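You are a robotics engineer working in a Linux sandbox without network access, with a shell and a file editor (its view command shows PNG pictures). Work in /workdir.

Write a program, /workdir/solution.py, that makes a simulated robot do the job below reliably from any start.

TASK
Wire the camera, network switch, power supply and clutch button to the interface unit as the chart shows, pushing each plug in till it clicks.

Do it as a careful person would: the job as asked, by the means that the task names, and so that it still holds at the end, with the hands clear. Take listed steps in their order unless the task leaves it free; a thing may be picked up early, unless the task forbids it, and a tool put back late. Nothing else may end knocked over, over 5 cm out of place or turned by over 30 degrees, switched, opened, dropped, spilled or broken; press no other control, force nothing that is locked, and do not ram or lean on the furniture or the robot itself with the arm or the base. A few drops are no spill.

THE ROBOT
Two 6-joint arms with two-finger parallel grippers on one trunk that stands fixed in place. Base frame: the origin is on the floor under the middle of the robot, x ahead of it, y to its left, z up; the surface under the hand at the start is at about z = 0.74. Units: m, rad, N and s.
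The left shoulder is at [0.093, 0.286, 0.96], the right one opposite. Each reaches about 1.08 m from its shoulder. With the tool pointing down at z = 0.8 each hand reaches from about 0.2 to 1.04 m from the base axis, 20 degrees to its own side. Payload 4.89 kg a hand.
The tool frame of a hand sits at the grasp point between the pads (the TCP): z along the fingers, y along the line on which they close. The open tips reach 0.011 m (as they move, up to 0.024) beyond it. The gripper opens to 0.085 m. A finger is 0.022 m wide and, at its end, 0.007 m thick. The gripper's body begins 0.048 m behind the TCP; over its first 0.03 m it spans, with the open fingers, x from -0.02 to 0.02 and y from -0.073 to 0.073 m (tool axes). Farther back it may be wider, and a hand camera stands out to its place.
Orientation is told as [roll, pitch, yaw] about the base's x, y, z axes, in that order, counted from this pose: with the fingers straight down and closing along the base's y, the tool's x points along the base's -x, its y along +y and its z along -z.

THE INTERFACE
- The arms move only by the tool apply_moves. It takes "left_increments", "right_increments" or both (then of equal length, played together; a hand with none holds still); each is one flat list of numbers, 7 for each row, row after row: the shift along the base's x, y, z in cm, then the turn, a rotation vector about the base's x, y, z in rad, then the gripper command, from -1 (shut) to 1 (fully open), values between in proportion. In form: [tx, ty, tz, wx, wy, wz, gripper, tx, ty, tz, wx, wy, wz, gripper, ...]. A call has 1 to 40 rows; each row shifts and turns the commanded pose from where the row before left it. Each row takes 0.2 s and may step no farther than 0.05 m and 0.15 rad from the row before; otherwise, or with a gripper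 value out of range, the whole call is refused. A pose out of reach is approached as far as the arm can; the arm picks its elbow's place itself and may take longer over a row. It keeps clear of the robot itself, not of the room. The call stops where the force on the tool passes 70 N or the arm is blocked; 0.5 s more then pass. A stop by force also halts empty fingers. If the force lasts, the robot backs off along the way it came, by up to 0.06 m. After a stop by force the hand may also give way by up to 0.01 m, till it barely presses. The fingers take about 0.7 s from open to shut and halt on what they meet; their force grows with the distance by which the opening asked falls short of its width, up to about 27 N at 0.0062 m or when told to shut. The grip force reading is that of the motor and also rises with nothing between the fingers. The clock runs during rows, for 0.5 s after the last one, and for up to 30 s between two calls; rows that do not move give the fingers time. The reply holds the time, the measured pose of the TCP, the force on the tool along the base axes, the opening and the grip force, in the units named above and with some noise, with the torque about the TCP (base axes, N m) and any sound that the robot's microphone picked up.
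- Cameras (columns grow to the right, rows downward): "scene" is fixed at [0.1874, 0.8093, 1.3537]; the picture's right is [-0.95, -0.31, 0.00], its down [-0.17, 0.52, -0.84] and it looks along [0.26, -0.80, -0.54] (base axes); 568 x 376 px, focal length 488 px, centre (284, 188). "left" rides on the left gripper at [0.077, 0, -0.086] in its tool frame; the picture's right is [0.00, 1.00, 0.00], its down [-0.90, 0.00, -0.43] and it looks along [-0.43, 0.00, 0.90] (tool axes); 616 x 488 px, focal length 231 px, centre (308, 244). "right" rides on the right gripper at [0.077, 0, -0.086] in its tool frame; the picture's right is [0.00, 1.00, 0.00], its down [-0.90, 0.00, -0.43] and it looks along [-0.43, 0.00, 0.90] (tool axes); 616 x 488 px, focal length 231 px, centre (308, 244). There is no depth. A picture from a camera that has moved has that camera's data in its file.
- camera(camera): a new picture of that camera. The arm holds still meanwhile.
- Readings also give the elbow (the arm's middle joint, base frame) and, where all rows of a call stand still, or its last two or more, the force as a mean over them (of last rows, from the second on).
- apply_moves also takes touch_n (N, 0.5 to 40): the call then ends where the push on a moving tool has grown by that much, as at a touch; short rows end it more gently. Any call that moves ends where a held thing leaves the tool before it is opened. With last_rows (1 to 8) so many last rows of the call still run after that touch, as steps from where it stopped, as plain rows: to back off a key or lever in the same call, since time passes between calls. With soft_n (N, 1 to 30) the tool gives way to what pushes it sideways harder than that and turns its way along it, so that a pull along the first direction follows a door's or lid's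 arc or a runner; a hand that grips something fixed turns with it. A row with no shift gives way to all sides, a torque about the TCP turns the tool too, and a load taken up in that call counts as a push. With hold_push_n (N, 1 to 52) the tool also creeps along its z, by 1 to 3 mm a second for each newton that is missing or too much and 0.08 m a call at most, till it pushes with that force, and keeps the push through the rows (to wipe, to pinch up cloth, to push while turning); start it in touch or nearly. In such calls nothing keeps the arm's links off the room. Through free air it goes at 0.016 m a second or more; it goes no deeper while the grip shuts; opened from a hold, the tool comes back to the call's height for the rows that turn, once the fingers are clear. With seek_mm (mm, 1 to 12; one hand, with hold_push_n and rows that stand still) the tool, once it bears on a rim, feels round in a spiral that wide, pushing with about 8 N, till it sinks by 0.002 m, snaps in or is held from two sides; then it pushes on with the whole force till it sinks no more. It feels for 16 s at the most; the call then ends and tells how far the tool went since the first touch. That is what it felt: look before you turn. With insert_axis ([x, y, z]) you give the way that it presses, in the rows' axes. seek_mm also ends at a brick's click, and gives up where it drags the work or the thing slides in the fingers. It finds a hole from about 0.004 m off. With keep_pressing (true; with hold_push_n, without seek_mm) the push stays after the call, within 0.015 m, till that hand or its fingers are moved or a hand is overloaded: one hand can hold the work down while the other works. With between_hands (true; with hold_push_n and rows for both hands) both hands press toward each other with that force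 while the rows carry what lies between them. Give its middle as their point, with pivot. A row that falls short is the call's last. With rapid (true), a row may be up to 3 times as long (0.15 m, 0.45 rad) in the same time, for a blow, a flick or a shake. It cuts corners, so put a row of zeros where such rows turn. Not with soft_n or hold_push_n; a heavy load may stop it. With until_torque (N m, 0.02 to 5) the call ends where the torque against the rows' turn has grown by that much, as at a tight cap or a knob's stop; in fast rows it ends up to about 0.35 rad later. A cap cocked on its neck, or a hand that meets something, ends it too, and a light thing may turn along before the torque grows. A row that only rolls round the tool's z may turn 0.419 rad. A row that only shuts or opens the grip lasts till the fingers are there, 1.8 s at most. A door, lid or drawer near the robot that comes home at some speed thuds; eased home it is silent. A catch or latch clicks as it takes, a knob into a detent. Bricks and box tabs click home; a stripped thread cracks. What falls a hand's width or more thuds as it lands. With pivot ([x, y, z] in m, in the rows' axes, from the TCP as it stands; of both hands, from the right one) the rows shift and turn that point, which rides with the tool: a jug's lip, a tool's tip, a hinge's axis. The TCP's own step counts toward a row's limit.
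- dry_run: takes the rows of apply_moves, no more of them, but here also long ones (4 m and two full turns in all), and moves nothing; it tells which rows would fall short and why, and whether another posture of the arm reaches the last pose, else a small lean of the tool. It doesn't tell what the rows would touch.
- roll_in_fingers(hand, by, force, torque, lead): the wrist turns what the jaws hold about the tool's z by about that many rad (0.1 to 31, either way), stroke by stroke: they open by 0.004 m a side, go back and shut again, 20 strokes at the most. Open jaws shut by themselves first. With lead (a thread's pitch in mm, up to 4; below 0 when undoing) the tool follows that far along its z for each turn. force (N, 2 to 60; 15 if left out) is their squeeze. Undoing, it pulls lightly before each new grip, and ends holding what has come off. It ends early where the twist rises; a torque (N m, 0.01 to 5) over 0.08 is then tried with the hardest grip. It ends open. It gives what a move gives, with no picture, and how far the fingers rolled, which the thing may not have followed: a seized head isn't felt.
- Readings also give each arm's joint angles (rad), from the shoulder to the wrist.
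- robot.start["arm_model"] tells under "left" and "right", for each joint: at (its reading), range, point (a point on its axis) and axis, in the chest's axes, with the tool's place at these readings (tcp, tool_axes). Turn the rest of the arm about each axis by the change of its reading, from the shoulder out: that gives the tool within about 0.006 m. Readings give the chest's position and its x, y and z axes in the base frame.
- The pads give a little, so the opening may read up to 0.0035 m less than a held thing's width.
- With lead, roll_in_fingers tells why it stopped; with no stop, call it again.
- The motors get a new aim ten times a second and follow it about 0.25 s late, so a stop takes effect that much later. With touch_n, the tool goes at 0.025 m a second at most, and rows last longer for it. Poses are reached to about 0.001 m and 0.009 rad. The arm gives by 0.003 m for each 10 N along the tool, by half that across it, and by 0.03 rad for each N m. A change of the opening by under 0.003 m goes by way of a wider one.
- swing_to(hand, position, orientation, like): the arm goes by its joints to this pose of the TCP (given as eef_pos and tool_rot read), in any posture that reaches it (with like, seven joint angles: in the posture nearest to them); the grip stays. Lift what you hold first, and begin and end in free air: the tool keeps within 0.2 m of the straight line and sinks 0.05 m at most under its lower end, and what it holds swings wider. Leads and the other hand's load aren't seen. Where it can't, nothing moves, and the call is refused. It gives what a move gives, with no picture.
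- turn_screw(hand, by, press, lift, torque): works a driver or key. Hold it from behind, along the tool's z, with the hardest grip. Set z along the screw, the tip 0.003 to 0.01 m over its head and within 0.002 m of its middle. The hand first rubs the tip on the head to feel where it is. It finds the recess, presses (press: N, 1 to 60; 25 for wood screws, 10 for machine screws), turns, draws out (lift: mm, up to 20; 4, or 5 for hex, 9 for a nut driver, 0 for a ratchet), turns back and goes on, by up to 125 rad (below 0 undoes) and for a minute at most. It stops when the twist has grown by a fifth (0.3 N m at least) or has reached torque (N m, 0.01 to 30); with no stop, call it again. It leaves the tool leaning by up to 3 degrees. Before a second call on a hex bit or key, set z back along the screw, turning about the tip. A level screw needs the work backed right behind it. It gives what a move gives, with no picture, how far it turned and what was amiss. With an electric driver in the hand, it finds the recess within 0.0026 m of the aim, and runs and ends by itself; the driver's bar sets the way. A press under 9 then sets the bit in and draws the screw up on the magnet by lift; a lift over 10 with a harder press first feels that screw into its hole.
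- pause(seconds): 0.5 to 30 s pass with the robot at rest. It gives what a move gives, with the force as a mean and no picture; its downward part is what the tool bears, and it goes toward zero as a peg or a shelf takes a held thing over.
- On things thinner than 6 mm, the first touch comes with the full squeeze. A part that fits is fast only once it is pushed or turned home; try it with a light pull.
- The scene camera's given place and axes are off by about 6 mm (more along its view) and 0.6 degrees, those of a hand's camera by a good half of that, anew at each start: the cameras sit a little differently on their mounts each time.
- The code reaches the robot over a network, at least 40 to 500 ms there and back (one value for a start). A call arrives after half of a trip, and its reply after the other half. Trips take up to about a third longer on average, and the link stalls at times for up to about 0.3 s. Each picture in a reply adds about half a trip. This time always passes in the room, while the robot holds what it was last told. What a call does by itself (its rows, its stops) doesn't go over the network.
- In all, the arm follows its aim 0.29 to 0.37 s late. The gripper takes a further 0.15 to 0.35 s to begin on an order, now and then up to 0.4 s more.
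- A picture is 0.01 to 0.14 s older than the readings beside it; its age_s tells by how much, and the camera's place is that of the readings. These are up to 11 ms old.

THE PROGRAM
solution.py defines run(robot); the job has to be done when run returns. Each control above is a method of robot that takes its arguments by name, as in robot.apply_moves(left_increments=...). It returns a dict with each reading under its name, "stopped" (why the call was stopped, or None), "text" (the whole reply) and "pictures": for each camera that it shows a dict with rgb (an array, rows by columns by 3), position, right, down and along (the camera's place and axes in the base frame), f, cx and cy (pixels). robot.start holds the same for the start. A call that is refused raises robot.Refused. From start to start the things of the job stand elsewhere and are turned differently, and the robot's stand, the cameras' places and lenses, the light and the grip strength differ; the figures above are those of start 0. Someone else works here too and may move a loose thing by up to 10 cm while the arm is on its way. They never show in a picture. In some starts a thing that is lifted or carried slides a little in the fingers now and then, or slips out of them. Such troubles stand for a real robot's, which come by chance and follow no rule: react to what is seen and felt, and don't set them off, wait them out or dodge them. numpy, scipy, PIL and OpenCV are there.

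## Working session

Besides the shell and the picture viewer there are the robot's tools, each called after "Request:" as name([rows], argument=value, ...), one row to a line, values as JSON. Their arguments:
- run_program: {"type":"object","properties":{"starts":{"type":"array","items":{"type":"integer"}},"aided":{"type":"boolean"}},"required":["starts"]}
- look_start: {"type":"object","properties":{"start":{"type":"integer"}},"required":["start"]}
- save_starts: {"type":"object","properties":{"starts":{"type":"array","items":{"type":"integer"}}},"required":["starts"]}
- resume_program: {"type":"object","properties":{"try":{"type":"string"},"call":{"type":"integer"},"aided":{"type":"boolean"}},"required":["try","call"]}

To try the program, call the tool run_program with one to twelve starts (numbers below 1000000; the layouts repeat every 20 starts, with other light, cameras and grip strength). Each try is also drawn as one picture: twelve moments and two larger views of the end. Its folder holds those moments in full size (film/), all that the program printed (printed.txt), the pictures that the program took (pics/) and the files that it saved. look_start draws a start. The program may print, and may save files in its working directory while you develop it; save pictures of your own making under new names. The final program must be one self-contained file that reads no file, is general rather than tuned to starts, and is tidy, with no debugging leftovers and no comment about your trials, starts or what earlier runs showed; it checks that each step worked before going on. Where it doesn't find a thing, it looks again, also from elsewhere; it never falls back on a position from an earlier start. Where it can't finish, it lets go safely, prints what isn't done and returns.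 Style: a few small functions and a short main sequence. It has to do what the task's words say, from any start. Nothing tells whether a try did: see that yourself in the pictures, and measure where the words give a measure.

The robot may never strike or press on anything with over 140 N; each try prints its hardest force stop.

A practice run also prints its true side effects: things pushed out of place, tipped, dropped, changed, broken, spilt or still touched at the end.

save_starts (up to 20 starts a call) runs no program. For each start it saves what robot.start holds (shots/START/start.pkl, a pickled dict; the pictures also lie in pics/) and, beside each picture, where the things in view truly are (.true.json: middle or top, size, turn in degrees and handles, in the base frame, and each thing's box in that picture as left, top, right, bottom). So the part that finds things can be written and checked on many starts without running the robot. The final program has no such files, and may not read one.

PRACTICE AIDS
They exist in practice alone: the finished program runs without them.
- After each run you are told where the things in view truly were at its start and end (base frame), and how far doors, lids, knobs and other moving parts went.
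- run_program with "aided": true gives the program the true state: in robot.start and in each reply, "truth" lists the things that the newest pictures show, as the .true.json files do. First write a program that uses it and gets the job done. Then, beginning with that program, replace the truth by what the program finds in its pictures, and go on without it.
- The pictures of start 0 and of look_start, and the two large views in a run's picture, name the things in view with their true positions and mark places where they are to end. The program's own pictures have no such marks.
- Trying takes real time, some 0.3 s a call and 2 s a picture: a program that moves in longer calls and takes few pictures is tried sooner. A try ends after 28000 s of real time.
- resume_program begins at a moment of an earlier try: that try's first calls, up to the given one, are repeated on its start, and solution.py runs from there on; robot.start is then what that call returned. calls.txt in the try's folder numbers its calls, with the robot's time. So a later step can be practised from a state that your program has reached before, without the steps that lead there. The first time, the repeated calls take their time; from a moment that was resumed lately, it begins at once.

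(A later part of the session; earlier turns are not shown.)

```bash
cd /workdir; ls; ls runs | tail -15; ls runs/033_start122; wc -l solution.py src/*; cmp solution.py solution_v033.py && echo same
```

```text
build.sh
exp
final.sh
pics
runs
shots
solution.py
solution_v026.py
solution_v033.py
src
src_v012
src_v015
src_v017
src_v018
src_v021
src_v025
src_v026
src_v028
src_v030
src_v032
start0
tools
v
032_start69
032_start73
032_start79
033_start101
033_start104
033_start106
033_start108
033_start109
033_start113
033_start116
033_start119
033_start122
033_start125
033_start131
033_start137
calls.txt
film.png
printed.txt
solution.py
  1081 solution.py
   140 src/a_head.py
   115 src/b_sockets.py
   158 src/c_plugs.py
   143 src/d_hand.py
   556 src/e_job.py
    54 src/z_debug.py
  2247 total
same
```

View /workdir/runs/033_start122/film.png

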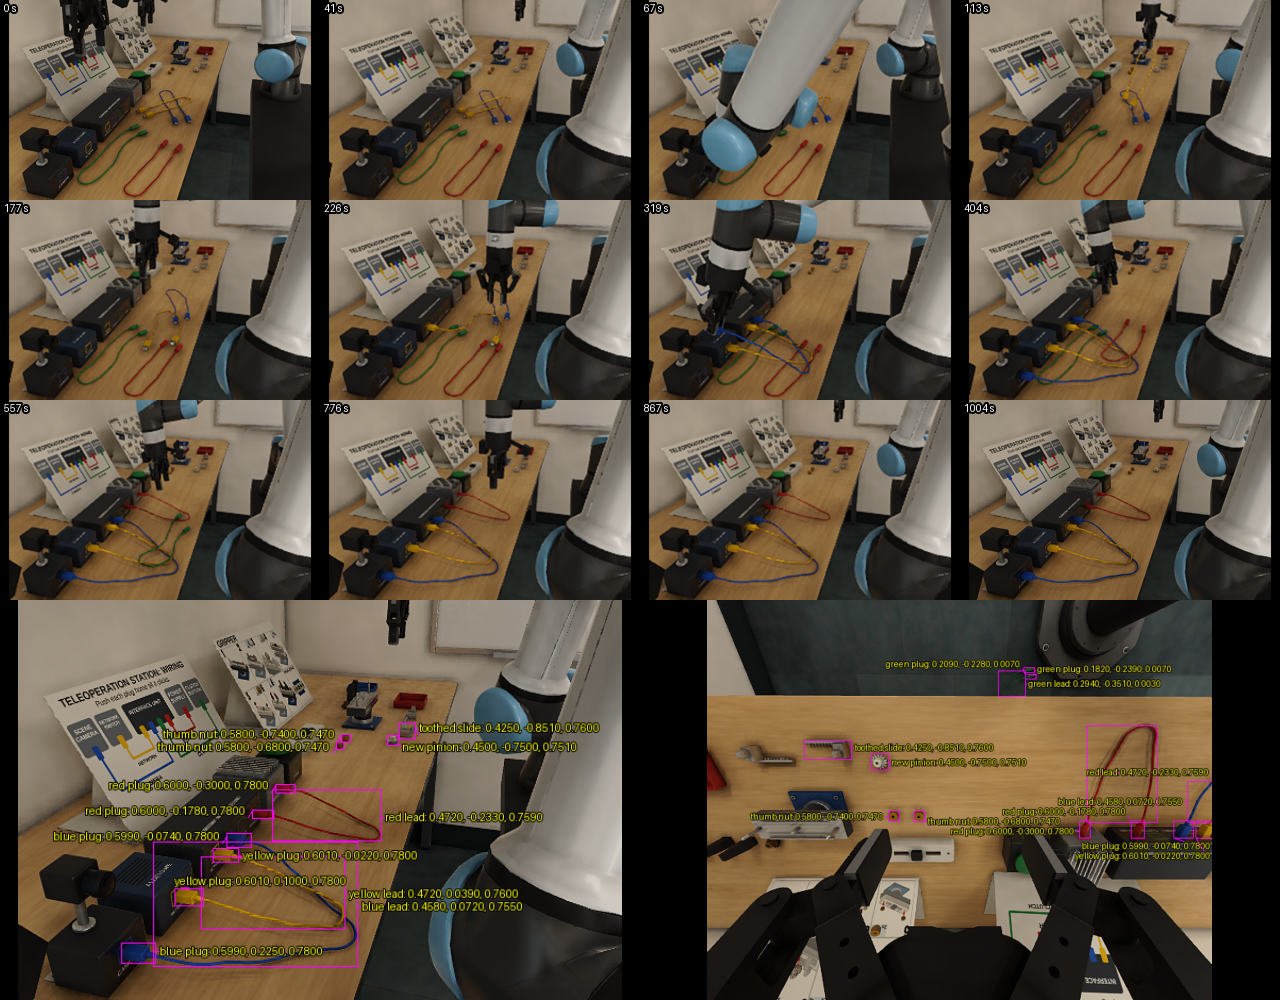

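```bash
cd /workdir; cat src/e_job.py
```

```text
# ---------------------------------------------------------------- the bench

def view_row(hand, middle, sign):
    """Views of the unit from several sides, and of the devices on this hand's side of it."""
    poses = (((-0.09, 0, 0.09), (0, 0.5, 0)),
             ((-0.075, 0, 0.06), (0.6, 0.5, 0)),
             ((-0.075, 0, 0.06), (0, 0.55, 0.5)),
             ((-0.075, 0, 0.06), (-0.6, 0.5, 0)),
             ((-0.075, 0, 0.06), (0, 0.55, -0.5)),
             ((-0.055, sign * 0.052, 0.035), (0, 0.2, 0)),
             ((-0.06, sign * 0.2, 0.045), (0, 0.3, 0)),
             ((-0.06, sign * 0.325, 0.045), (0, 0.3, 0)),
             ((-0.1, sign * 0.25, 0.08), (0, 0.5, 0)))
    hand.move(middle + [-0.1, sign * 0.05, 0.16], (0, 0.5, 0))
    views = [(hand.side, hand.look_from(middle + offset, angles)) for offset, angles in poses]
    hand.park()
    return views


def locate_sockets(hands):
    """Find all eight sockets and calibrate both hand cameras on them; None if one can't be found."""
    hands["left"].park()
    looks = (hands["right"].look_from(np.array([x, y, 0.94]), (0, 0.5, 0))
             for x, y in ((0.45, -0.05), (0.4, 0.1), (0.5, -0.2), (0.36, -0.1), (0.5, 0.1)))
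    sockets = next(filter(None, map(find_unit, looks)), None)
    if sockets is None:
        return None
    middle, views, mounts = np.mean(list(sockets.values()), 0), [], {side: np.zeros(6) for side in hands}
    for shift in ((0, 0, 0), (-0.015, 0.03, 0.01)):
        views += view_row(hands["right"], middle + shift, -1) + view_row(hands["left"], middle + shift, 1)
        beside = [view for _, view in views if abs(view.place[1] - middle[1]) > 0.15]
        for _ in range(4):
            known = adjust(views, sockets, mounts)
            for colour in DEVICE:
                if (colour, "device") not in known:
                    sockets.update(find_device(beside, colour, sockets[colour, "unit"]))
        log(mounts, np.array(list(sockets.values())).T)
        if len(known) == 2 * len(DEVICE):
            for side, hand in hands.items():
                hand.mount = mounts[side]
            return sockets
    return None


class Bench:
    """The hands, the sockets, which of these hold their plug, and the spots that were tried in vain."""

    def __init__(self, hands, sockets):
        self.hands, self.sockets, self.seated, self.tried, self.overview = hands, sockets, set(), [], None
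        self.face_x, self.middle_y = np.mean(list(sockets.values()), 0)[:2]
        self.edge_x = self.face_x - APRON

    def hands_for(self, y):
        """Both hands in turn, first the one that is better placed for work at y; the other waits aside."""
        busy_left = self.hands["right"].parked - self.hands["left"].parked
        for side in ("left", "right") if y + 0.07 * busy_left > 0 else ("right", "left"):
            self.hands[OTHER[side]].park()
            yield self.hands[side]

    def look_from(self, place, angles):
        """A view from the camera of the hand that is better placed, with its fingers open wide."""
        return next(self.hands_for(place[1])).look_from(np.array(place), angles, 0.085)

    def allows(self, grip):
        """Whether the grip is a new one and keeps the hand off the devices and the seated plugs."""
        x, y, z = grip.hand_points().T
        ahead, height = x - self.face_x, z - TABLE_Z
        post, button = (abs(y - self.sockets[colour, "device"][1]) < 0.045 for colour in ("blue", "green"))
        hits = (ahead > -0.004) & (height < np.select([post, button], [0.19, 0.097], 0.076))
        for key in self.seated:
            hits |= (ahead > -0.048) & (abs(y - self.sockets[key][1]) < 0.014) & (z < SOCKET_Z + 0.012)
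        return not hits.any() and all(np.linalg.norm((grip.pad - spot) * [1, 1, 3]) > 0.008 for spot in self.tried)

    def toward(self, colour):
        """The side of the unit, 1 for left or -1 for right, on which this colour's device stands."""
        return np.sign(self.sockets[colour, "device"][1] - self.middle_y)

    def open_spot(self, colour):
        """A place for this lead's plugs on the table, in the gap between the leads that run left and right."""
        return np.array([max(self.face_x - 0.18, 0.325), self.middle_y + 0.075 * self.toward(colour), TABLE_Z])

    def off_table(self, points, clear):
        """How far the points lie outside the safe part of the table, which ends `clear` before the devices."""
        x, y = points[:, 0] - self.face_x, points[:, 1] - self.middle_y
        return np.max([x + clear, -0.23 - x, abs(y) - 0.36, 0 * x], 0)

    def anchors(self, colour):
        """The sockets that hold a plug of this lead."""
        return [self.sockets[key] for key in self.seated if key[0] == colour]

    def tethered(self, colour, places, slack):
        """The places, drawn in to where this much cable reaches from the lead's seated plug, if it has one."""
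        for tail in [socket - TAIL * X for socket in self.anchors(colour)]:
            places = tail + (places - tail) * np.minimum(slack / np.linalg.norm(places - tail, axis=1), 1)[:, None]
        return places

    def loose_plugs(self, view, colour, centre, radius):
        """The plugs of this colour in the view, but for those that sit in their sockets."""
        plugs = find_plugs(view, colour, self.face_x, centre, radius)
        seated = [view.project(socket - BODY / 2 * X) for socket in self.anchors(colour)]
        return [plug for plug in plugs if all(np.linalg.norm(view.project(plug.middle) - s) > 15 for s in seated)]


def search(bench, colour, count):
    """Look over the table for that many loose plugs."""
    plugs = []
    for x, y, z in ((-0.12, 0, 0.22), (-0.1, -0.2, 0.2), (-0.1, 0.2, 0.21), (-0.22, 0, 0.2)):
        view = bench.look_from((bench.face_x + x, bench.middle_y + y, TABLE_Z + z), (0, 0, 0))
        bench.overview = view if not y else bench.overview
        for plug in sorted(bench.loose_plugs(view, colour, view.place, 0.4), key=lambda p: -p.match):
            if all(np.linalg.norm(plug.middle - known.middle) > 0.015 for known in plugs):
                plugs.append(plug)
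                check('survey', plug)
        if len(plugs) >= count:
            break
    return plugs[:count]


def suits_unit(bench, plug, plugs):
    """How well a plug suits the unit's socket: best if its lead bends toward the device, so that no loop forms."""
    bend = trace_cable(plug.view, plug, LENGTH[plug.colour] / 2 + 0.03)[-1][1] - plug.yaw
    aside = sum((other.middle - plug.middle) @ plug.axes[:, 1] for other in plugs)
    log('  bend', plug.middle, bend, aside)
    return bench.toward(plug.colour) * (np.clip(20 * aside, -1, 1) - bend)


def lies_badly(bench, plug):
    """Whether this plug's half of the cable lies at the table's edge, under another lead or across a wired one."""
    view = plug.view
    cable = np.array([plug.middle] + [point for point, _ in trace_cable(view, plug, LENGTH[plug.colour] / 2)])
    wired = np.max([view.masks[colour] * ((colour, "device") in bench.seated) for colour in DEVICE], 0)
    over = ndimage.maximum_filter(view.others(plug.colour), 3) - view.strands(plug.colour)
    crossed = view.sample(np.maximum(ndimage.maximum_filter(wired, 7), over), cable[None]) > 0.7
    log('  edge', cable[:, 0].min() - bench.edge_x, crossed.any())
    return crossed.any() or cable[:, 0].min() < bench.edge_x + 0.02


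def look_down_on(bench, plug):
    """The plug as it shows from straight above, or None."""
    x, y, _ = plug.middle
    near_post = x > bench.face_x - 0.12 and y > bench.sockets["blue", "device"][1] - 0.13
    view = bench.look_from((x + 0.055, y, TABLE_Z + (0.22 if near_post else 0.14)), (0, -0.2, 0))
    plugs = bench.loose_plugs(view, plug.colour, plug.middle, 0.05)
    return min(plugs, key=lambda p: np.linalg.norm(p.middle - plug.middle), default=None)


def windings(yaw):
    """The wrist can come to a heading that is nearly backward by either way round."""
    return [yaw] if abs(yaw) < 2.2 else [yaw, yaw - np.copysign(2 * np.pi, yaw)]


# ---------------------------------------------------------------- freeing a plug

def open_places(bench, plug, near):
    """Middles and yaws for laying a plug down afresh, with scores: best is open table close to the pose `near`."""
    clutter = Clutter(bench.overview, plug.colour)
    own = cKDTree([plug.tip, plug.front, plug.middle] + [point for point, _ in trace_cable(plug.view, plug, 0.08)])
    things = cKDTree(np.concatenate([clutter.foreign, clutter.things[own.query(clutter.things)[0] > 0.018]]))
    xs, ys = bench.face_x - np.arange(0.1, 0.235, 0.01), bench.middle_y + np.arange(-0.3, 0.3, 0.01)
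    x, y, yaws = (part.ravel() for part in np.meshgrid(xs, ys, np.linspace(-1.6, 1.6, 9)))
    middles = np.stack([x, y, np.full_like(x, TABLE_Z + THICK / 2)], 1)
    room = np.min([things.query(middles + along * heading(yaws), distance_upper_bound=0.04)[0]
                   for along in (-0.025, 0, 0.025)], 0)
    steps, fresh = middles - near.middle, cKDTree([plug.middle] + bench.tried).query(middles)[0] > 0.055
    span = np.linalg.norm(middles - (bench.anchors(plug.colour) or [bench.sockets[plug.colour, "unit"]])[0], axis=1)
    scores = (np.minimum(room, 0.035) + 0.02 * fresh - 0.07 * np.linalg.norm(steps, axis=1) + 0.04 * steps @ near.ahead
              - 0.004 * abs(wrap(yaws - near.yaw)) - 0.03 * span - 0.3 * np.maximum(0.32 - x, 0)
              - np.maximum(span - 0.6 * LENGTH[plug.colour], 0))
    return middles, yaws, scores


def pinches(bench, clutter, point, yaw, thick=0.008, rolls=()):
    """The free grips on a lead that has this heading at this point, and is no thicker there than `thick`."""
    tilts = [(0, 0), (0.35, 0), (-0.35, 0)] + [(0, roll) for roll in rolls]
    for (lean, roll), facing in product(tilts, sorted((wrap(yaw), wrap(yaw + np.pi)), key=abs)):
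        grip = Grip(point, (facing, lean, roll), thick + 0.01, depth=0.004)
        if point[0] > bench.edge_x - 0.01 and bench.allows(grip) and not clutter.hinders(grip, thick, 0):
            yield grip


def holds(bench, plug):
    """Free grips on a plug's cable, then on its nose, with the heading there and the length from the plug's middle."""
    clutter = Clutter(plug.view, plug.colour)
    farthest = 0.17 if bench.anchors(plug.colour) else 0.09      # a grip farther along would swing the other end about
    for k, (point, yaw) in list(enumerate(trace_cable(plug.view, plug, farthest)))[::2]:
        for grip in pinches(bench, clutter, point, yaw, rolls=() if k else (0.3, -0.3, 0.5, -0.5)):
            yield grip, yaw, TAIL - BODY / 2 + 0.006 * k
    for grip in pinches(bench, clutter, plug.middle + 0.012 * plug.ahead, plug.yaw, WIDTH[plug.colour]):
        yield grip, plug.yaw, -0.012


def shifts(bench, plug):
    """Ways to lift the plug and set it down in the open: each a grip and two paths for the hand."""
    middles, yaws, scores = open_places(bench, plug, plug)
    for grip, yaw, loose in holds(bench, plug):
        ends = (middles - loose * heading(yaws)) * [1, 1, 0] + grip.pad[2] * Z
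        slack, behind = LENGTH[plug.colour] - loose - 0.11, ends - 0.06 * heading(yaws)
        strain = np.linalg.norm(behind - bench.tethered(plug.colour, behind, slack - 0.04), axis=1)
        best = (scores - bench.off_table(ends, 0.06) - strain).argmax()
        end = Grip(ends[best], grip.angles + [wrap(yaws[best] - yaw), 0, 0], grip.width, depth=0)
        way, rise = heading(yaws[best]) * loose, (loose + 0.06) * Z
        touching = end.place + 0.15 * way + (0.5 * loose + 0.01) * Z
        path = np.array([grip.place + rise, end.place + way + rise, touching, end.place])
        if bench.allows(end):
            grip.note = loose, middles[best], yaws[best]
            yield grip, list(zip(bench.tethered(plug.colour, path, slack), [grip.angles] + 3 * [end.angles])), []


def laying(top, way, length):
    """Places for a hand from which this length of lead hangs, to set it down and trail it off along `way`."""
    spot = np.array([*top[:2], TABLE_Z])
    return [spot + length * (np.sin(angle) * way + np.cos(angle) * Z) for angle in (0, 1.05, 1.4)]


def lifts(bench, plug):
    """Ways to lift a lead near its middle till it hangs free, and to lay it down with its plugs in the open."""
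    half = LENGTH[plug.colour] / 2 - TAIL - PIN[plug.colour]
    spot = plug.middle - plug.ahead * half / 2
    for _ in range(2):
        view = bench.look_from((np.clip(spot[0], 0.33, bench.face_x - 0.12), spot[1], TABLE_Z + 0.22), (0, 0, 0))
        cable = trace_cable(view, plug, half + 0.13)
        spot = cable[min(int(half / 0.006), len(cable) - 1)][0] + 0.05 * plug.ahead
    log('-- traced', len(cable), half / 0.006, spot)
    clutter, away = Clutter(view, plug.colour), -bench.toward(plug.colour) * Y
    spots = [(abs(0.006 * k - half), clutter.room(point), point, yaw) for k, (point, yaw) in enumerate(cable)][::2]
    spots = [spot for spot in spots if spot[0] < 0.13 and spot[1] > (0.022 if bench.seated else 0.014)]
    for off, _, point, yaw in sorted(spots, key=lambda spot: spot[0] - 3 * min(spot[1], 0.045)):
        for grip in pinches(bench, clutter, point, yaw):
            hang = half + off + 0.075
            top = np.array([np.clip(point[0], 0.32, bench.face_x - 0.13), point[1], TABLE_Z + hang + 0.08])
            over = bench.open_spot(plug.colour) - 2 * off * away + (hang + 0.08) * Z
            grip.note = off
            yield grip, [(top, grip.angles)], [(place, (0, 0, 0)) for place in [over] + laying(over, away, hang)]


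def reels(bench, colour):
    """Ways to fetch a loose plug to open table by lifting the cable that runs to it from the lead's seated plug."""
    socket, toward = bench.anchors(colour)[0], bench.toward(colour)
    view = bench.look_from((bench.face_x - 0.13, socket[1], TABLE_Z + 0.24), (0, 0, 0))
    cable = trace_cable(view, fit_plug(view, Plug(colour, socket), SEATED), LENGTH[colour] - 0.16)
    clutter, spot = Clutter(view, colour), np.array([bench.open_spot(colour)[0], socket[1], TABLE_Z])
    log('-- traced from socket', len(cable), cable[-1])
    for k in range(len(cable) - 1, 25, -2):
        (point, yaw), slack = cable[k], 0.006 * k - 0.025
        loose = LENGTH[colour] - slack - 0.08
        if loose < 0.26:      # so short an end stands out stiffly from the fingers, and is swung round with them
            path = spot + np.array([(0.06, 0, 0.13), (0.06, 0.14 * toward, 0.13), (0.06, 0.14 * toward, 0.03)])
            swing = wrap(-toward * np.pi / 2 - yaw)
        else:
            height = min(loose + 0.05, 0.9 * slack + 0.04)
            top = spot + np.sqrt(max(loose ** 2 - height ** 2, 0)) * heading(yaw) + height * Z
            top[0] = min(top[0], bench.face_x)
            path, swing = np.array([top] + laying(spot, -toward * Y, loose)[1:]), 0
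        for grip in pinches(bench, clutter, point, yaw):
            angles = [grip.angles] + 2 * [grip.angles + [swing, 0, 0]]
            grip.note = k
            yield grip, list(zip(bench.tethered(colour, path, slack), angles)), []


def pinch(hand, grip):
    """Shut the fingers on a lead, and higher up if it arches off the table; tells whether they hold it."""
    hand.move(*grip.above, grip.width)
    if not grip.take(hand):
        return False
    if hand.opening < 0.0005:
        hand.move(width=grip.width + 0.006, rest=1)
        hand.move(hand.place + 0.025 * Z, step=0.01)
        hand.move(width=0, rest=1)
    return hand.opening > 0.0005


def move_lead(bench, ways):
    """Pinch the cable and take it along the first of the ways that a hand can go; tells whether that worked."""
    ways = list(islice(ways, 40))
    for hand in bench.hands_for(np.mean([ways[0][0].pad[1], ways[0][1][-1][0][1]])) if ways else ():
        for grip, pulling, lowering in ways:
            if hand.reaches(grip.above, grip.pose, *pulling, *lowering):
                log('-- drag', hand.side, grip.pad, grip.angles, len(pulling), len(lowering), getattr(grip, 'note', ''))
                pinched = pinch(hand, grip)
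                moved = pinched and pull(hand, grip, pulling, lowering)
                log('-- moved', moved)
                snap()
                bench.tried += [grip.pad, hand.place]
                hand.let_go(grip.width + 0.02 * pinched)      # a bent cable would wedge in a narrow gap
                return moved
    log('-- no way', len(ways))
    return False


def pull(hand, grip, pulling, lowering):
    """Take the pinched cable along both paths; where it snags on the first, bring it back to the table."""
    hand.move(hand.place + 0.018 * Z, step=0.01)
    hand.follow(pulling, step=0.005, touch_n=4)
    moved = np.linalg.norm(hand.place - pulling[-1][0]) < 0.02 and (not lowering or hand.follow(lowering, step=0.015))
    if not moved and hand.place[2] > TABLE_Z + 0.1:
        hand.move(grip.place + 0.04 * Z, grip.angles, step=0.015)
    return moved


# ---------------------------------------------------------------- plugging in

def body_grip(plug, lean, yaw=0.0, roll=0.0, gap=0.011):
    """The grip on a plug's body; of the wrist's windings it takes the one nearest to `yaw`."""
    pad, angles = plug.front - plug.ahead * PAD_BACK, (yaw + wrap(plug.yaw - yaw), lean, roll)
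    return Grip(pad, angles, WIDTH[plug.colour] + gap, depth=min(pad[2] - TABLE_Z - 0.0005, 0.01))


def least_lean(key):
    """The hand must lean at least this much at a socket to keep off what stands over it."""
    return 0.25 if key == ("blue", "device") else -0.15


def free_grips(bench, plug, key):
    """The grips on a plug's body that are free and fit for this socket; the hand rolls no more than it has to."""
    clutter, width = Clutter(plug.view, plug.colour), WIDTH[plug.colour]
    options = list(product((0.011, 0.006), windings(plug.yaw), (0.1, 0.32, 0.45)))
    for roll in (0, 0.12, -0.12, 0.2, -0.2):
        grips = [body_grip(plug, lean, yaw, roll, gap) for gap, yaw, lean in options if lean > least_lean(key)]
        grips = [grip for grip in grips if bench.allows(grip) and not clutter.hinders(grip, width, PAD_BACK + 0.002)]
        if grips:
            return grips
    return []


def choose_grip(bench, plug, key):
    """A hand and a free grip with which it reaches both the plug and the socket, or None."""
    grips, socket = free_grips(bench, plug, key), Plug(plug.colour, bench.sockets[key])
    log('   grips', len(grips))
    for hand in bench.hands_for((plug.middle[1] + socket.front[1]) / 2) if grips else ():
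        for grip in grips:
            seat = body_grip(socket, grip.angles[1])
            if hand.reaches(grip.above, grip.pose, grip.above, seat.above, seat.pose):
                return hand, grip
    return None


def holds_squarely(hand, plug):
    return abs(hand.opening - WIDTH[plug.colour]) < 0.0018


def holds_tipped(hand, plug):
    """Whether the shut fingers hold a flat plug by its edges: anywhere from its height to its diagonal."""
    width = WIDTH[plug.colour]
    return width > THICK and not hand.width and THICK - 0.001 < hand.opening < np.hypot(width, THICK) + 0.0004


def regrip(bench, hand, plug, grip):
    """Roll the hand round a flat plug that its cable has tipped onto a corner, till the fingers meet its sides."""
    for roll in (0.5, -0.5, 0.75, -0.75):
        rolled = body_grip(plug, grip.angles[1], grip.angles[0], roll)
        if not holds_squarely(hand, plug) and bench.allows(rolled) and hand.reaches(rolled.pose, rolled.above):
            hand.move(width=rolled.width, rest=1)
            rolled.take(hand)
            log('-- regrip', roll, hand.opening)


def pick(bench, hand, plug, grip):
    """Shut the fingers on the plug; gives it as it sits in the tool's frame, or None if it isn't held squarely."""
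    hand.move(*grip.above, grip.width)
    seen = fit_plug(hand.look_from(grip.place + 0.05 * Z, grip.angles), plug, LYING)
    check('close', seen)
    bench.tried.append(grip.pad)
    if seen.match < 0.4 or np.linalg.norm(seen.middle - plug.middle) > 0.007:
        return None
    seen, (yaw, lean, roll) = seen if seen.match > 0.6 else plug, grip.angles
    grip = body_grip(seen, lean, yaw, roll, grip.width - WIDTH[plug.colour])
    if grip.take(hand) and THICK < WIDTH[plug.colour] < hand.opening - 0.0018:
        log('-- corner', hand.opening)
        seen = seen.shifted(np.array([-0.002, 0, 0.0035, 0, 0, 0]))
        regrip(bench, hand, seen, grip)
    if not holds_squarely(hand, plug):
        return None
    axes = hand.axes @ tool_axes(0, lean, 0).T
    held = Plug(plug.colour, seen.front - axes[:, 1] * ((seen.front - hand.place) @ axes[:, 1]), axes)
    return held.carried(hand.pose, (np.zeros(3), np.eye(3)))


def carry(hand, goal, angles, height):
    """Lift the plug, and take it at this height over the table to above the goal."""
    start, end = (np.array([*place[:2], TABLE_Z + height]) for place in (hand.place, goal))
    risen = 0.75 * start + 0.25 * end, 0.75 * hand.angles + 0.25 * np.array(angles)
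    return hand.move(hand.place + 0.03 * Z, step=0.01) and hand.follow([risen, (end, angles)], step=0.025)


def as_held(hand, held):
    """The plug's tip in the tool's frame and the droop of its nose, as the camera shows them; None if it slid far."""
    expected = held.carried((np.zeros(3), np.eye(3)), hand.pose)
    view = hand.look()
    seen = fit_plug(view, expected, HELD)
    check('carried', expected)
    check('fit', seen)
    droop = np.arcsin(expected.ahead[2]) - np.arcsin(seen.ahead[2])
    log('slip', (seen.tip - expected.tip), droop)
    if seen.match < 0.7 or np.linalg.norm(seen.tip - expected.tip) > 0.012 or abs(droop) > 0.4:
        return None
    if abs(droop) > (0.07 if WIDTH[held.colour] == THICK else 0.15):
        return (seen.tip - hand.place) @ hand.axes, 1.3 * droop
    sight = unit(expected.middle - view.place)
    slip = np.cross(sight, np.cross(seen.middle - expected.middle, sight))
    return held.tip + slip @ hand.axes * (np.linalg.norm(slip) > 0.002), 0


def push_home(hand, key, socket, touch):
    """Push on from `touch`, where the tip meets the socket; feel for the hole, and tilt a plug that jams in it."""
    hand.clicked = False
    hand.move(touch + 0.006 * X, step=0.002, touch_n=6)
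    if hand.place[0] - touch[0] > 0.003 and not hand.clicked:
        hand.move(touch + (PIN[key[0]] + 0.009) * X, step=0.002, touch_n=17)
    if not hand.clicked:
        hand.move(rest=3, hold_push_n=18, seek_mm=5, insert_axis=[1, 0, 0])
    log('depth', hand.place - touch, 'snap' * hand.clicked)
    for tilt in (0.1, 0.1, 0.1, -0.4):
        if hand.clicked or hand.place[0] - touch[0] < 0.003:
            break
        tilt = max(tilt, least_lean(key) - hand.angles[1])
        hand.move(socket + turn(-tilt * Y) @ (hand.place - socket), hand.angles + [0, tilt, 0], step=0.005)
        hand.move(hand.place + 0.012 * X, step=0.002, touch_n=15)
        log('depth tilted', tilt, hand.place - touch, 'snap' * hand.clicked)
    return hand.clicked


def insert(hand, held, key, socket):
    """Come down before the socket, check how the plug sits and push it in level; tells whether it clicked."""
    if not hand.move(socket - hand.axes @ held.tip - 0.03 * X - 0.008 * Z, step=0.02) or hand.opening < THICK - 0.003:
        return False
    sitting = as_held(hand, held)
    if sitting is None:
        return False
    angles = 0, np.clip(hand.angles[1] + sitting[1], least_lean(key), 0.65), 0
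    touch = socket - tool_axes(*angles) @ sitting[0]
    return hand.settle(touch - 0.005 * X, angles, 0.0008) and push_home(hand, key, socket, touch)


def lay_down(bench, hand, plug, grip, key):
    """Lay the plug on open table before its socket, where its cable lies slack, or else where it was taken from."""
    hand.move(hand.place - 0.025 * X * (hand.place[2] < TRAVEL_Z), step=0.01)
    hand.rise()
    if hand.opening > 0.002:
        middles, yaws, scores = open_places(bench, plug, Plug(plug.colour, bench.sockets[key] - 0.1 * X))
        places = [Plug(plug.colour, middles[k] + heading(yaws[k]) * BODY / 2, turn(yaws[k] * Z))
                  for k in np.argsort(-scores)[:150:30]]
        ways = [body_grip(lying, grip.angles[1]) for lying in places]
        grip = next((way for way in ways if bench.allows(way) and hand.reaches(way.above, way.pose)), grip)
        log('-- lay down', grip.pad, grip.angles)
        hand.move(*grip.above, step=0.025)
        hand.move(grip.place + 0.03 * Z, step=0.025)
        hand.move(grip.place + 0.001 * Z, step=0.004, touch_n=4)
    hand.let_go(grip.width)


def plug_in(bench, hand, grip, plug, key):
    """Take the plug to its socket and push it in; one that stood on its edge or won't go in is laid down there."""
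    socket, angles = bench.sockets[key], (0, grip.angles[1], 0)
    height = 0.2 if bench.anchors(plug.colour) else 0.1
    held = pick(bench, hand, plug, grip)
    log('-- tipped' * bool(holds_tipped(hand, plug) and not held), hand.opening)
    if not held and not holds_tipped(hand, plug):
        hand.let_go(grip.width)
    elif carry(hand, socket - 0.065 * X, angles, height) and held and insert(hand, held, key, socket):
        bench.seated.add(key)
        bench.tried.clear()
        hand.let_go(grip.width)
    else:
        lay_down(bench, hand, plug, grip, key)


def work_on(bench, plug, key, tangled):
    """Plug this end in, or else draw it clear, a tangled lead as a whole; tells whether either could be tried."""
    plug = look_down_on(bench, plug)
    if plug is None:
        return False
    check('above', plug)
    choice = choose_grip(bench, plug, key)
    log('=====', key, 'BLOCKED' if choice is None else (choice[0].side, choice[1].angles))
    if choice is None:
        return move_lead(bench, chain(lifts(bench, plug) if tangled else (), shifts(bench, plug)))
    plug_in(bench, *choice, plug, key)
    return True


def wire(bench, colour):
    """Plug in both ends of a lead, after laying it out afresh if it lies badly; gives up where nothing avails."""
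    lifted, idle = False, 0
    for attempt in range(ATTEMPTS):
        keys = [(colour, end) for end in ("unit", "device") if (colour, end) not in bench.seated]
        if not keys or idle == 3:
            return
        state(bench)
        found = search(bench, colour, len(keys))
        plugs = sorted(found, key=lambda plug: -suits_unit(bench, plug, found))
        log('===== found', colour, len(plugs), 'of', len(keys))
        if len(keys) == 2 and not lifted and any(lies_badly(bench, plug) for plug in plugs):
            lifted = any(move_lead(bench, lifts(bench, plug)) for plug in plugs)
            if lifted:
                continue
        tangled = len(keys) == 2 and attempt % 3 == 2
        if not any(work_on(bench, plug, key, tangled) for plug, key in zip(plugs, keys)):
            ways = [lifts(bench, plug) for plug in plugs] if len(keys) == 2 else [reels(bench, colour)]
            idle += not any(move_lead(bench, way) for way in ways)


def press_in(bench, plug, key):
    """Push a plug that has crept out of its socket home again."""
    hand, grip = next(bench.hands_for(plug.middle[1])), body_grip(plug, 0.32)
    log('-- reseat', key)
    hand.move(*grip.above, grip.width)
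    if grip.take(hand):
        push_home(hand, key, bench.sockets[key], hand.place + bench.sockets[key] - plug.tip)
    hand.let_go(grip.width)


def inspect(bench):
    """Look at the seated plugs, at doubtful ones from elsewhere too; strikes off lost ones and gives loose ones."""
    doubtful = {key: Plug(key[0], bench.sockets[key]) for key in bench.seated}
    for y, reach in ((-0.25, 0.125), (0, 0.125), (0.25, 0.125), (0.14, 0.2), (-0.14, 0.2)):
        keys = [key for key in doubtful if abs(bench.sockets[key][1] - bench.middle_y - y) < reach]
        if keys:
            view = bench.look_from((bench.face_x + 0.03, bench.middle_y + y, TABLE_Z + 0.235), (0, -0.2, 0))
        for key in keys:
            doubtful[key] = seen = fit_plug(view, Plug(key[0], bench.sockets[key]), SEATED)
            log('inspect', key, round(seen.match, 2), (seen.front - bench.sockets[key]) * 1000)
            if seen.match > 0.6 and seen.front[0] > bench.sockets[key][0] - 0.004:
                del doubtful[key]
    loose = {key: plug for key, plug in doubtful.items() if plug.match > 0.6}
    bench.seated -= doubtful.keys() - loose.keys()
    return loose


def wire_all(bench):
    """Wire every lead, the inner one of each side first; gives the sockets that are left without a firm plug."""
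    loose = {}
    for _ in range(ROUNDS):
        for key, plug in loose.items():
            press_in(bench, plug, key)
        for colour in DEVICE:
            wire(bench, colour)
        loose = inspect(bench)
        unwired = [key for key in bench.sockets if key not in bench.seated or key in loose]
        if not unwired:
            break
    return unwired


def run(robot):
    hands = {side: Hand(robot, side) for side in OTHER}
    sockets = locate_sockets(hands)
    unwired = wire_all(Bench(hands, sockets)) if sockets else []
    for hand in hands.values():
        hand.park()
    if not sockets:
        print("Not done: the sockets could not be found, so nothing is wired.")
    for colour, end in unwired:
        where = "interface unit" if end == "unit" else DEVICE[colour]
        print(f"Not done: the {colour} lead is not plugged into the {where}.")
```

```bash
cd /workdir; cat runs/033_start122/printed.txt; head -c 1500 runs/033_start122/calls.txt; echo; wc runs/033_start122/calls.txt
```

```text
Not done: the green lead is not plugged into the interface unit.
Not done: the green lead is not plugged into the clutch button.
1 3.1 s apply_moves
2 6.7 s apply_moves
3 6.7 s camera
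4 14.6 s apply_moves
5 16.3 s apply_moves
6 16.3 s camera
7 18.6 s apply_moves
8 18.7 s camera
9 22.0 s apply_moves
10 22.0 s camera
11 25.4 s apply_moves
12 25.4 s camera
13 28.7 s apply_moves
14 28.8 s camera
15 31.5 s apply_moves
16 31.5 s camera
17 33.4 s apply_moves
18 33.5 s camera
19 35.4 s apply_moves
20 35.5 s camera
21 37.2 s apply_moves
22 37.2 s camera
23 38.3 s apply_moves
24 40.6 s apply_moves
25 45.5 s apply_moves
26 48.0 s apply_moves
27 48.1 s camera
28 50.4 s apply_moves
29 50.5 s camera
30 53.8 s apply_moves
31 53.8 s camera
32 57.1 s apply_moves
33 57.2 s camera
34 60.6 s apply_moves
35 60.7 s camera
36 63.4 s apply_moves
37 63.4 s camera
38 65.4 s apply_moves
39 65.4 s camera
40 67.3 s apply_moves
41 67.4 s camera
42 69.1 s apply_moves
43 69.2 s camera
44 70.3 s apply_moves
45 73.5 s apply_moves
46 86.7 s apply_moves
47 86.8 s camera
48 92.5 s apply_moves
49 92.6 s camera
50 94.2 s apply_moves
51 94.2 s camera
52 95.0 s dry_run
53 96.7 s apply_moves
54 99.0 s apply_moves
55 99.8 s apply_moves
56 102.2 s apply_moves
57 103.7 s apply_moves
58 104.8 s apply_moves
59 113.4 s apply_moves
60 118.9 s apply_moves
61 127.6 s apply_moves
62 131.8 s apply_moves
63 133.5 s apply_moves
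64 135.0 s apply_moves
65 136.0 s apply_moves
66 138.3 s apply_moves
67 138.4 s camera
68 142.6 s apply_moves
69 142.7 s camera
70 144.3 s dry_run
71 148.2 s apply_moves
72 150.4 s apply_moves
73 151.3 s apply_moves
74 153.6 s apply
 445 1780 9865 runs/033_start122/calls.txt
```

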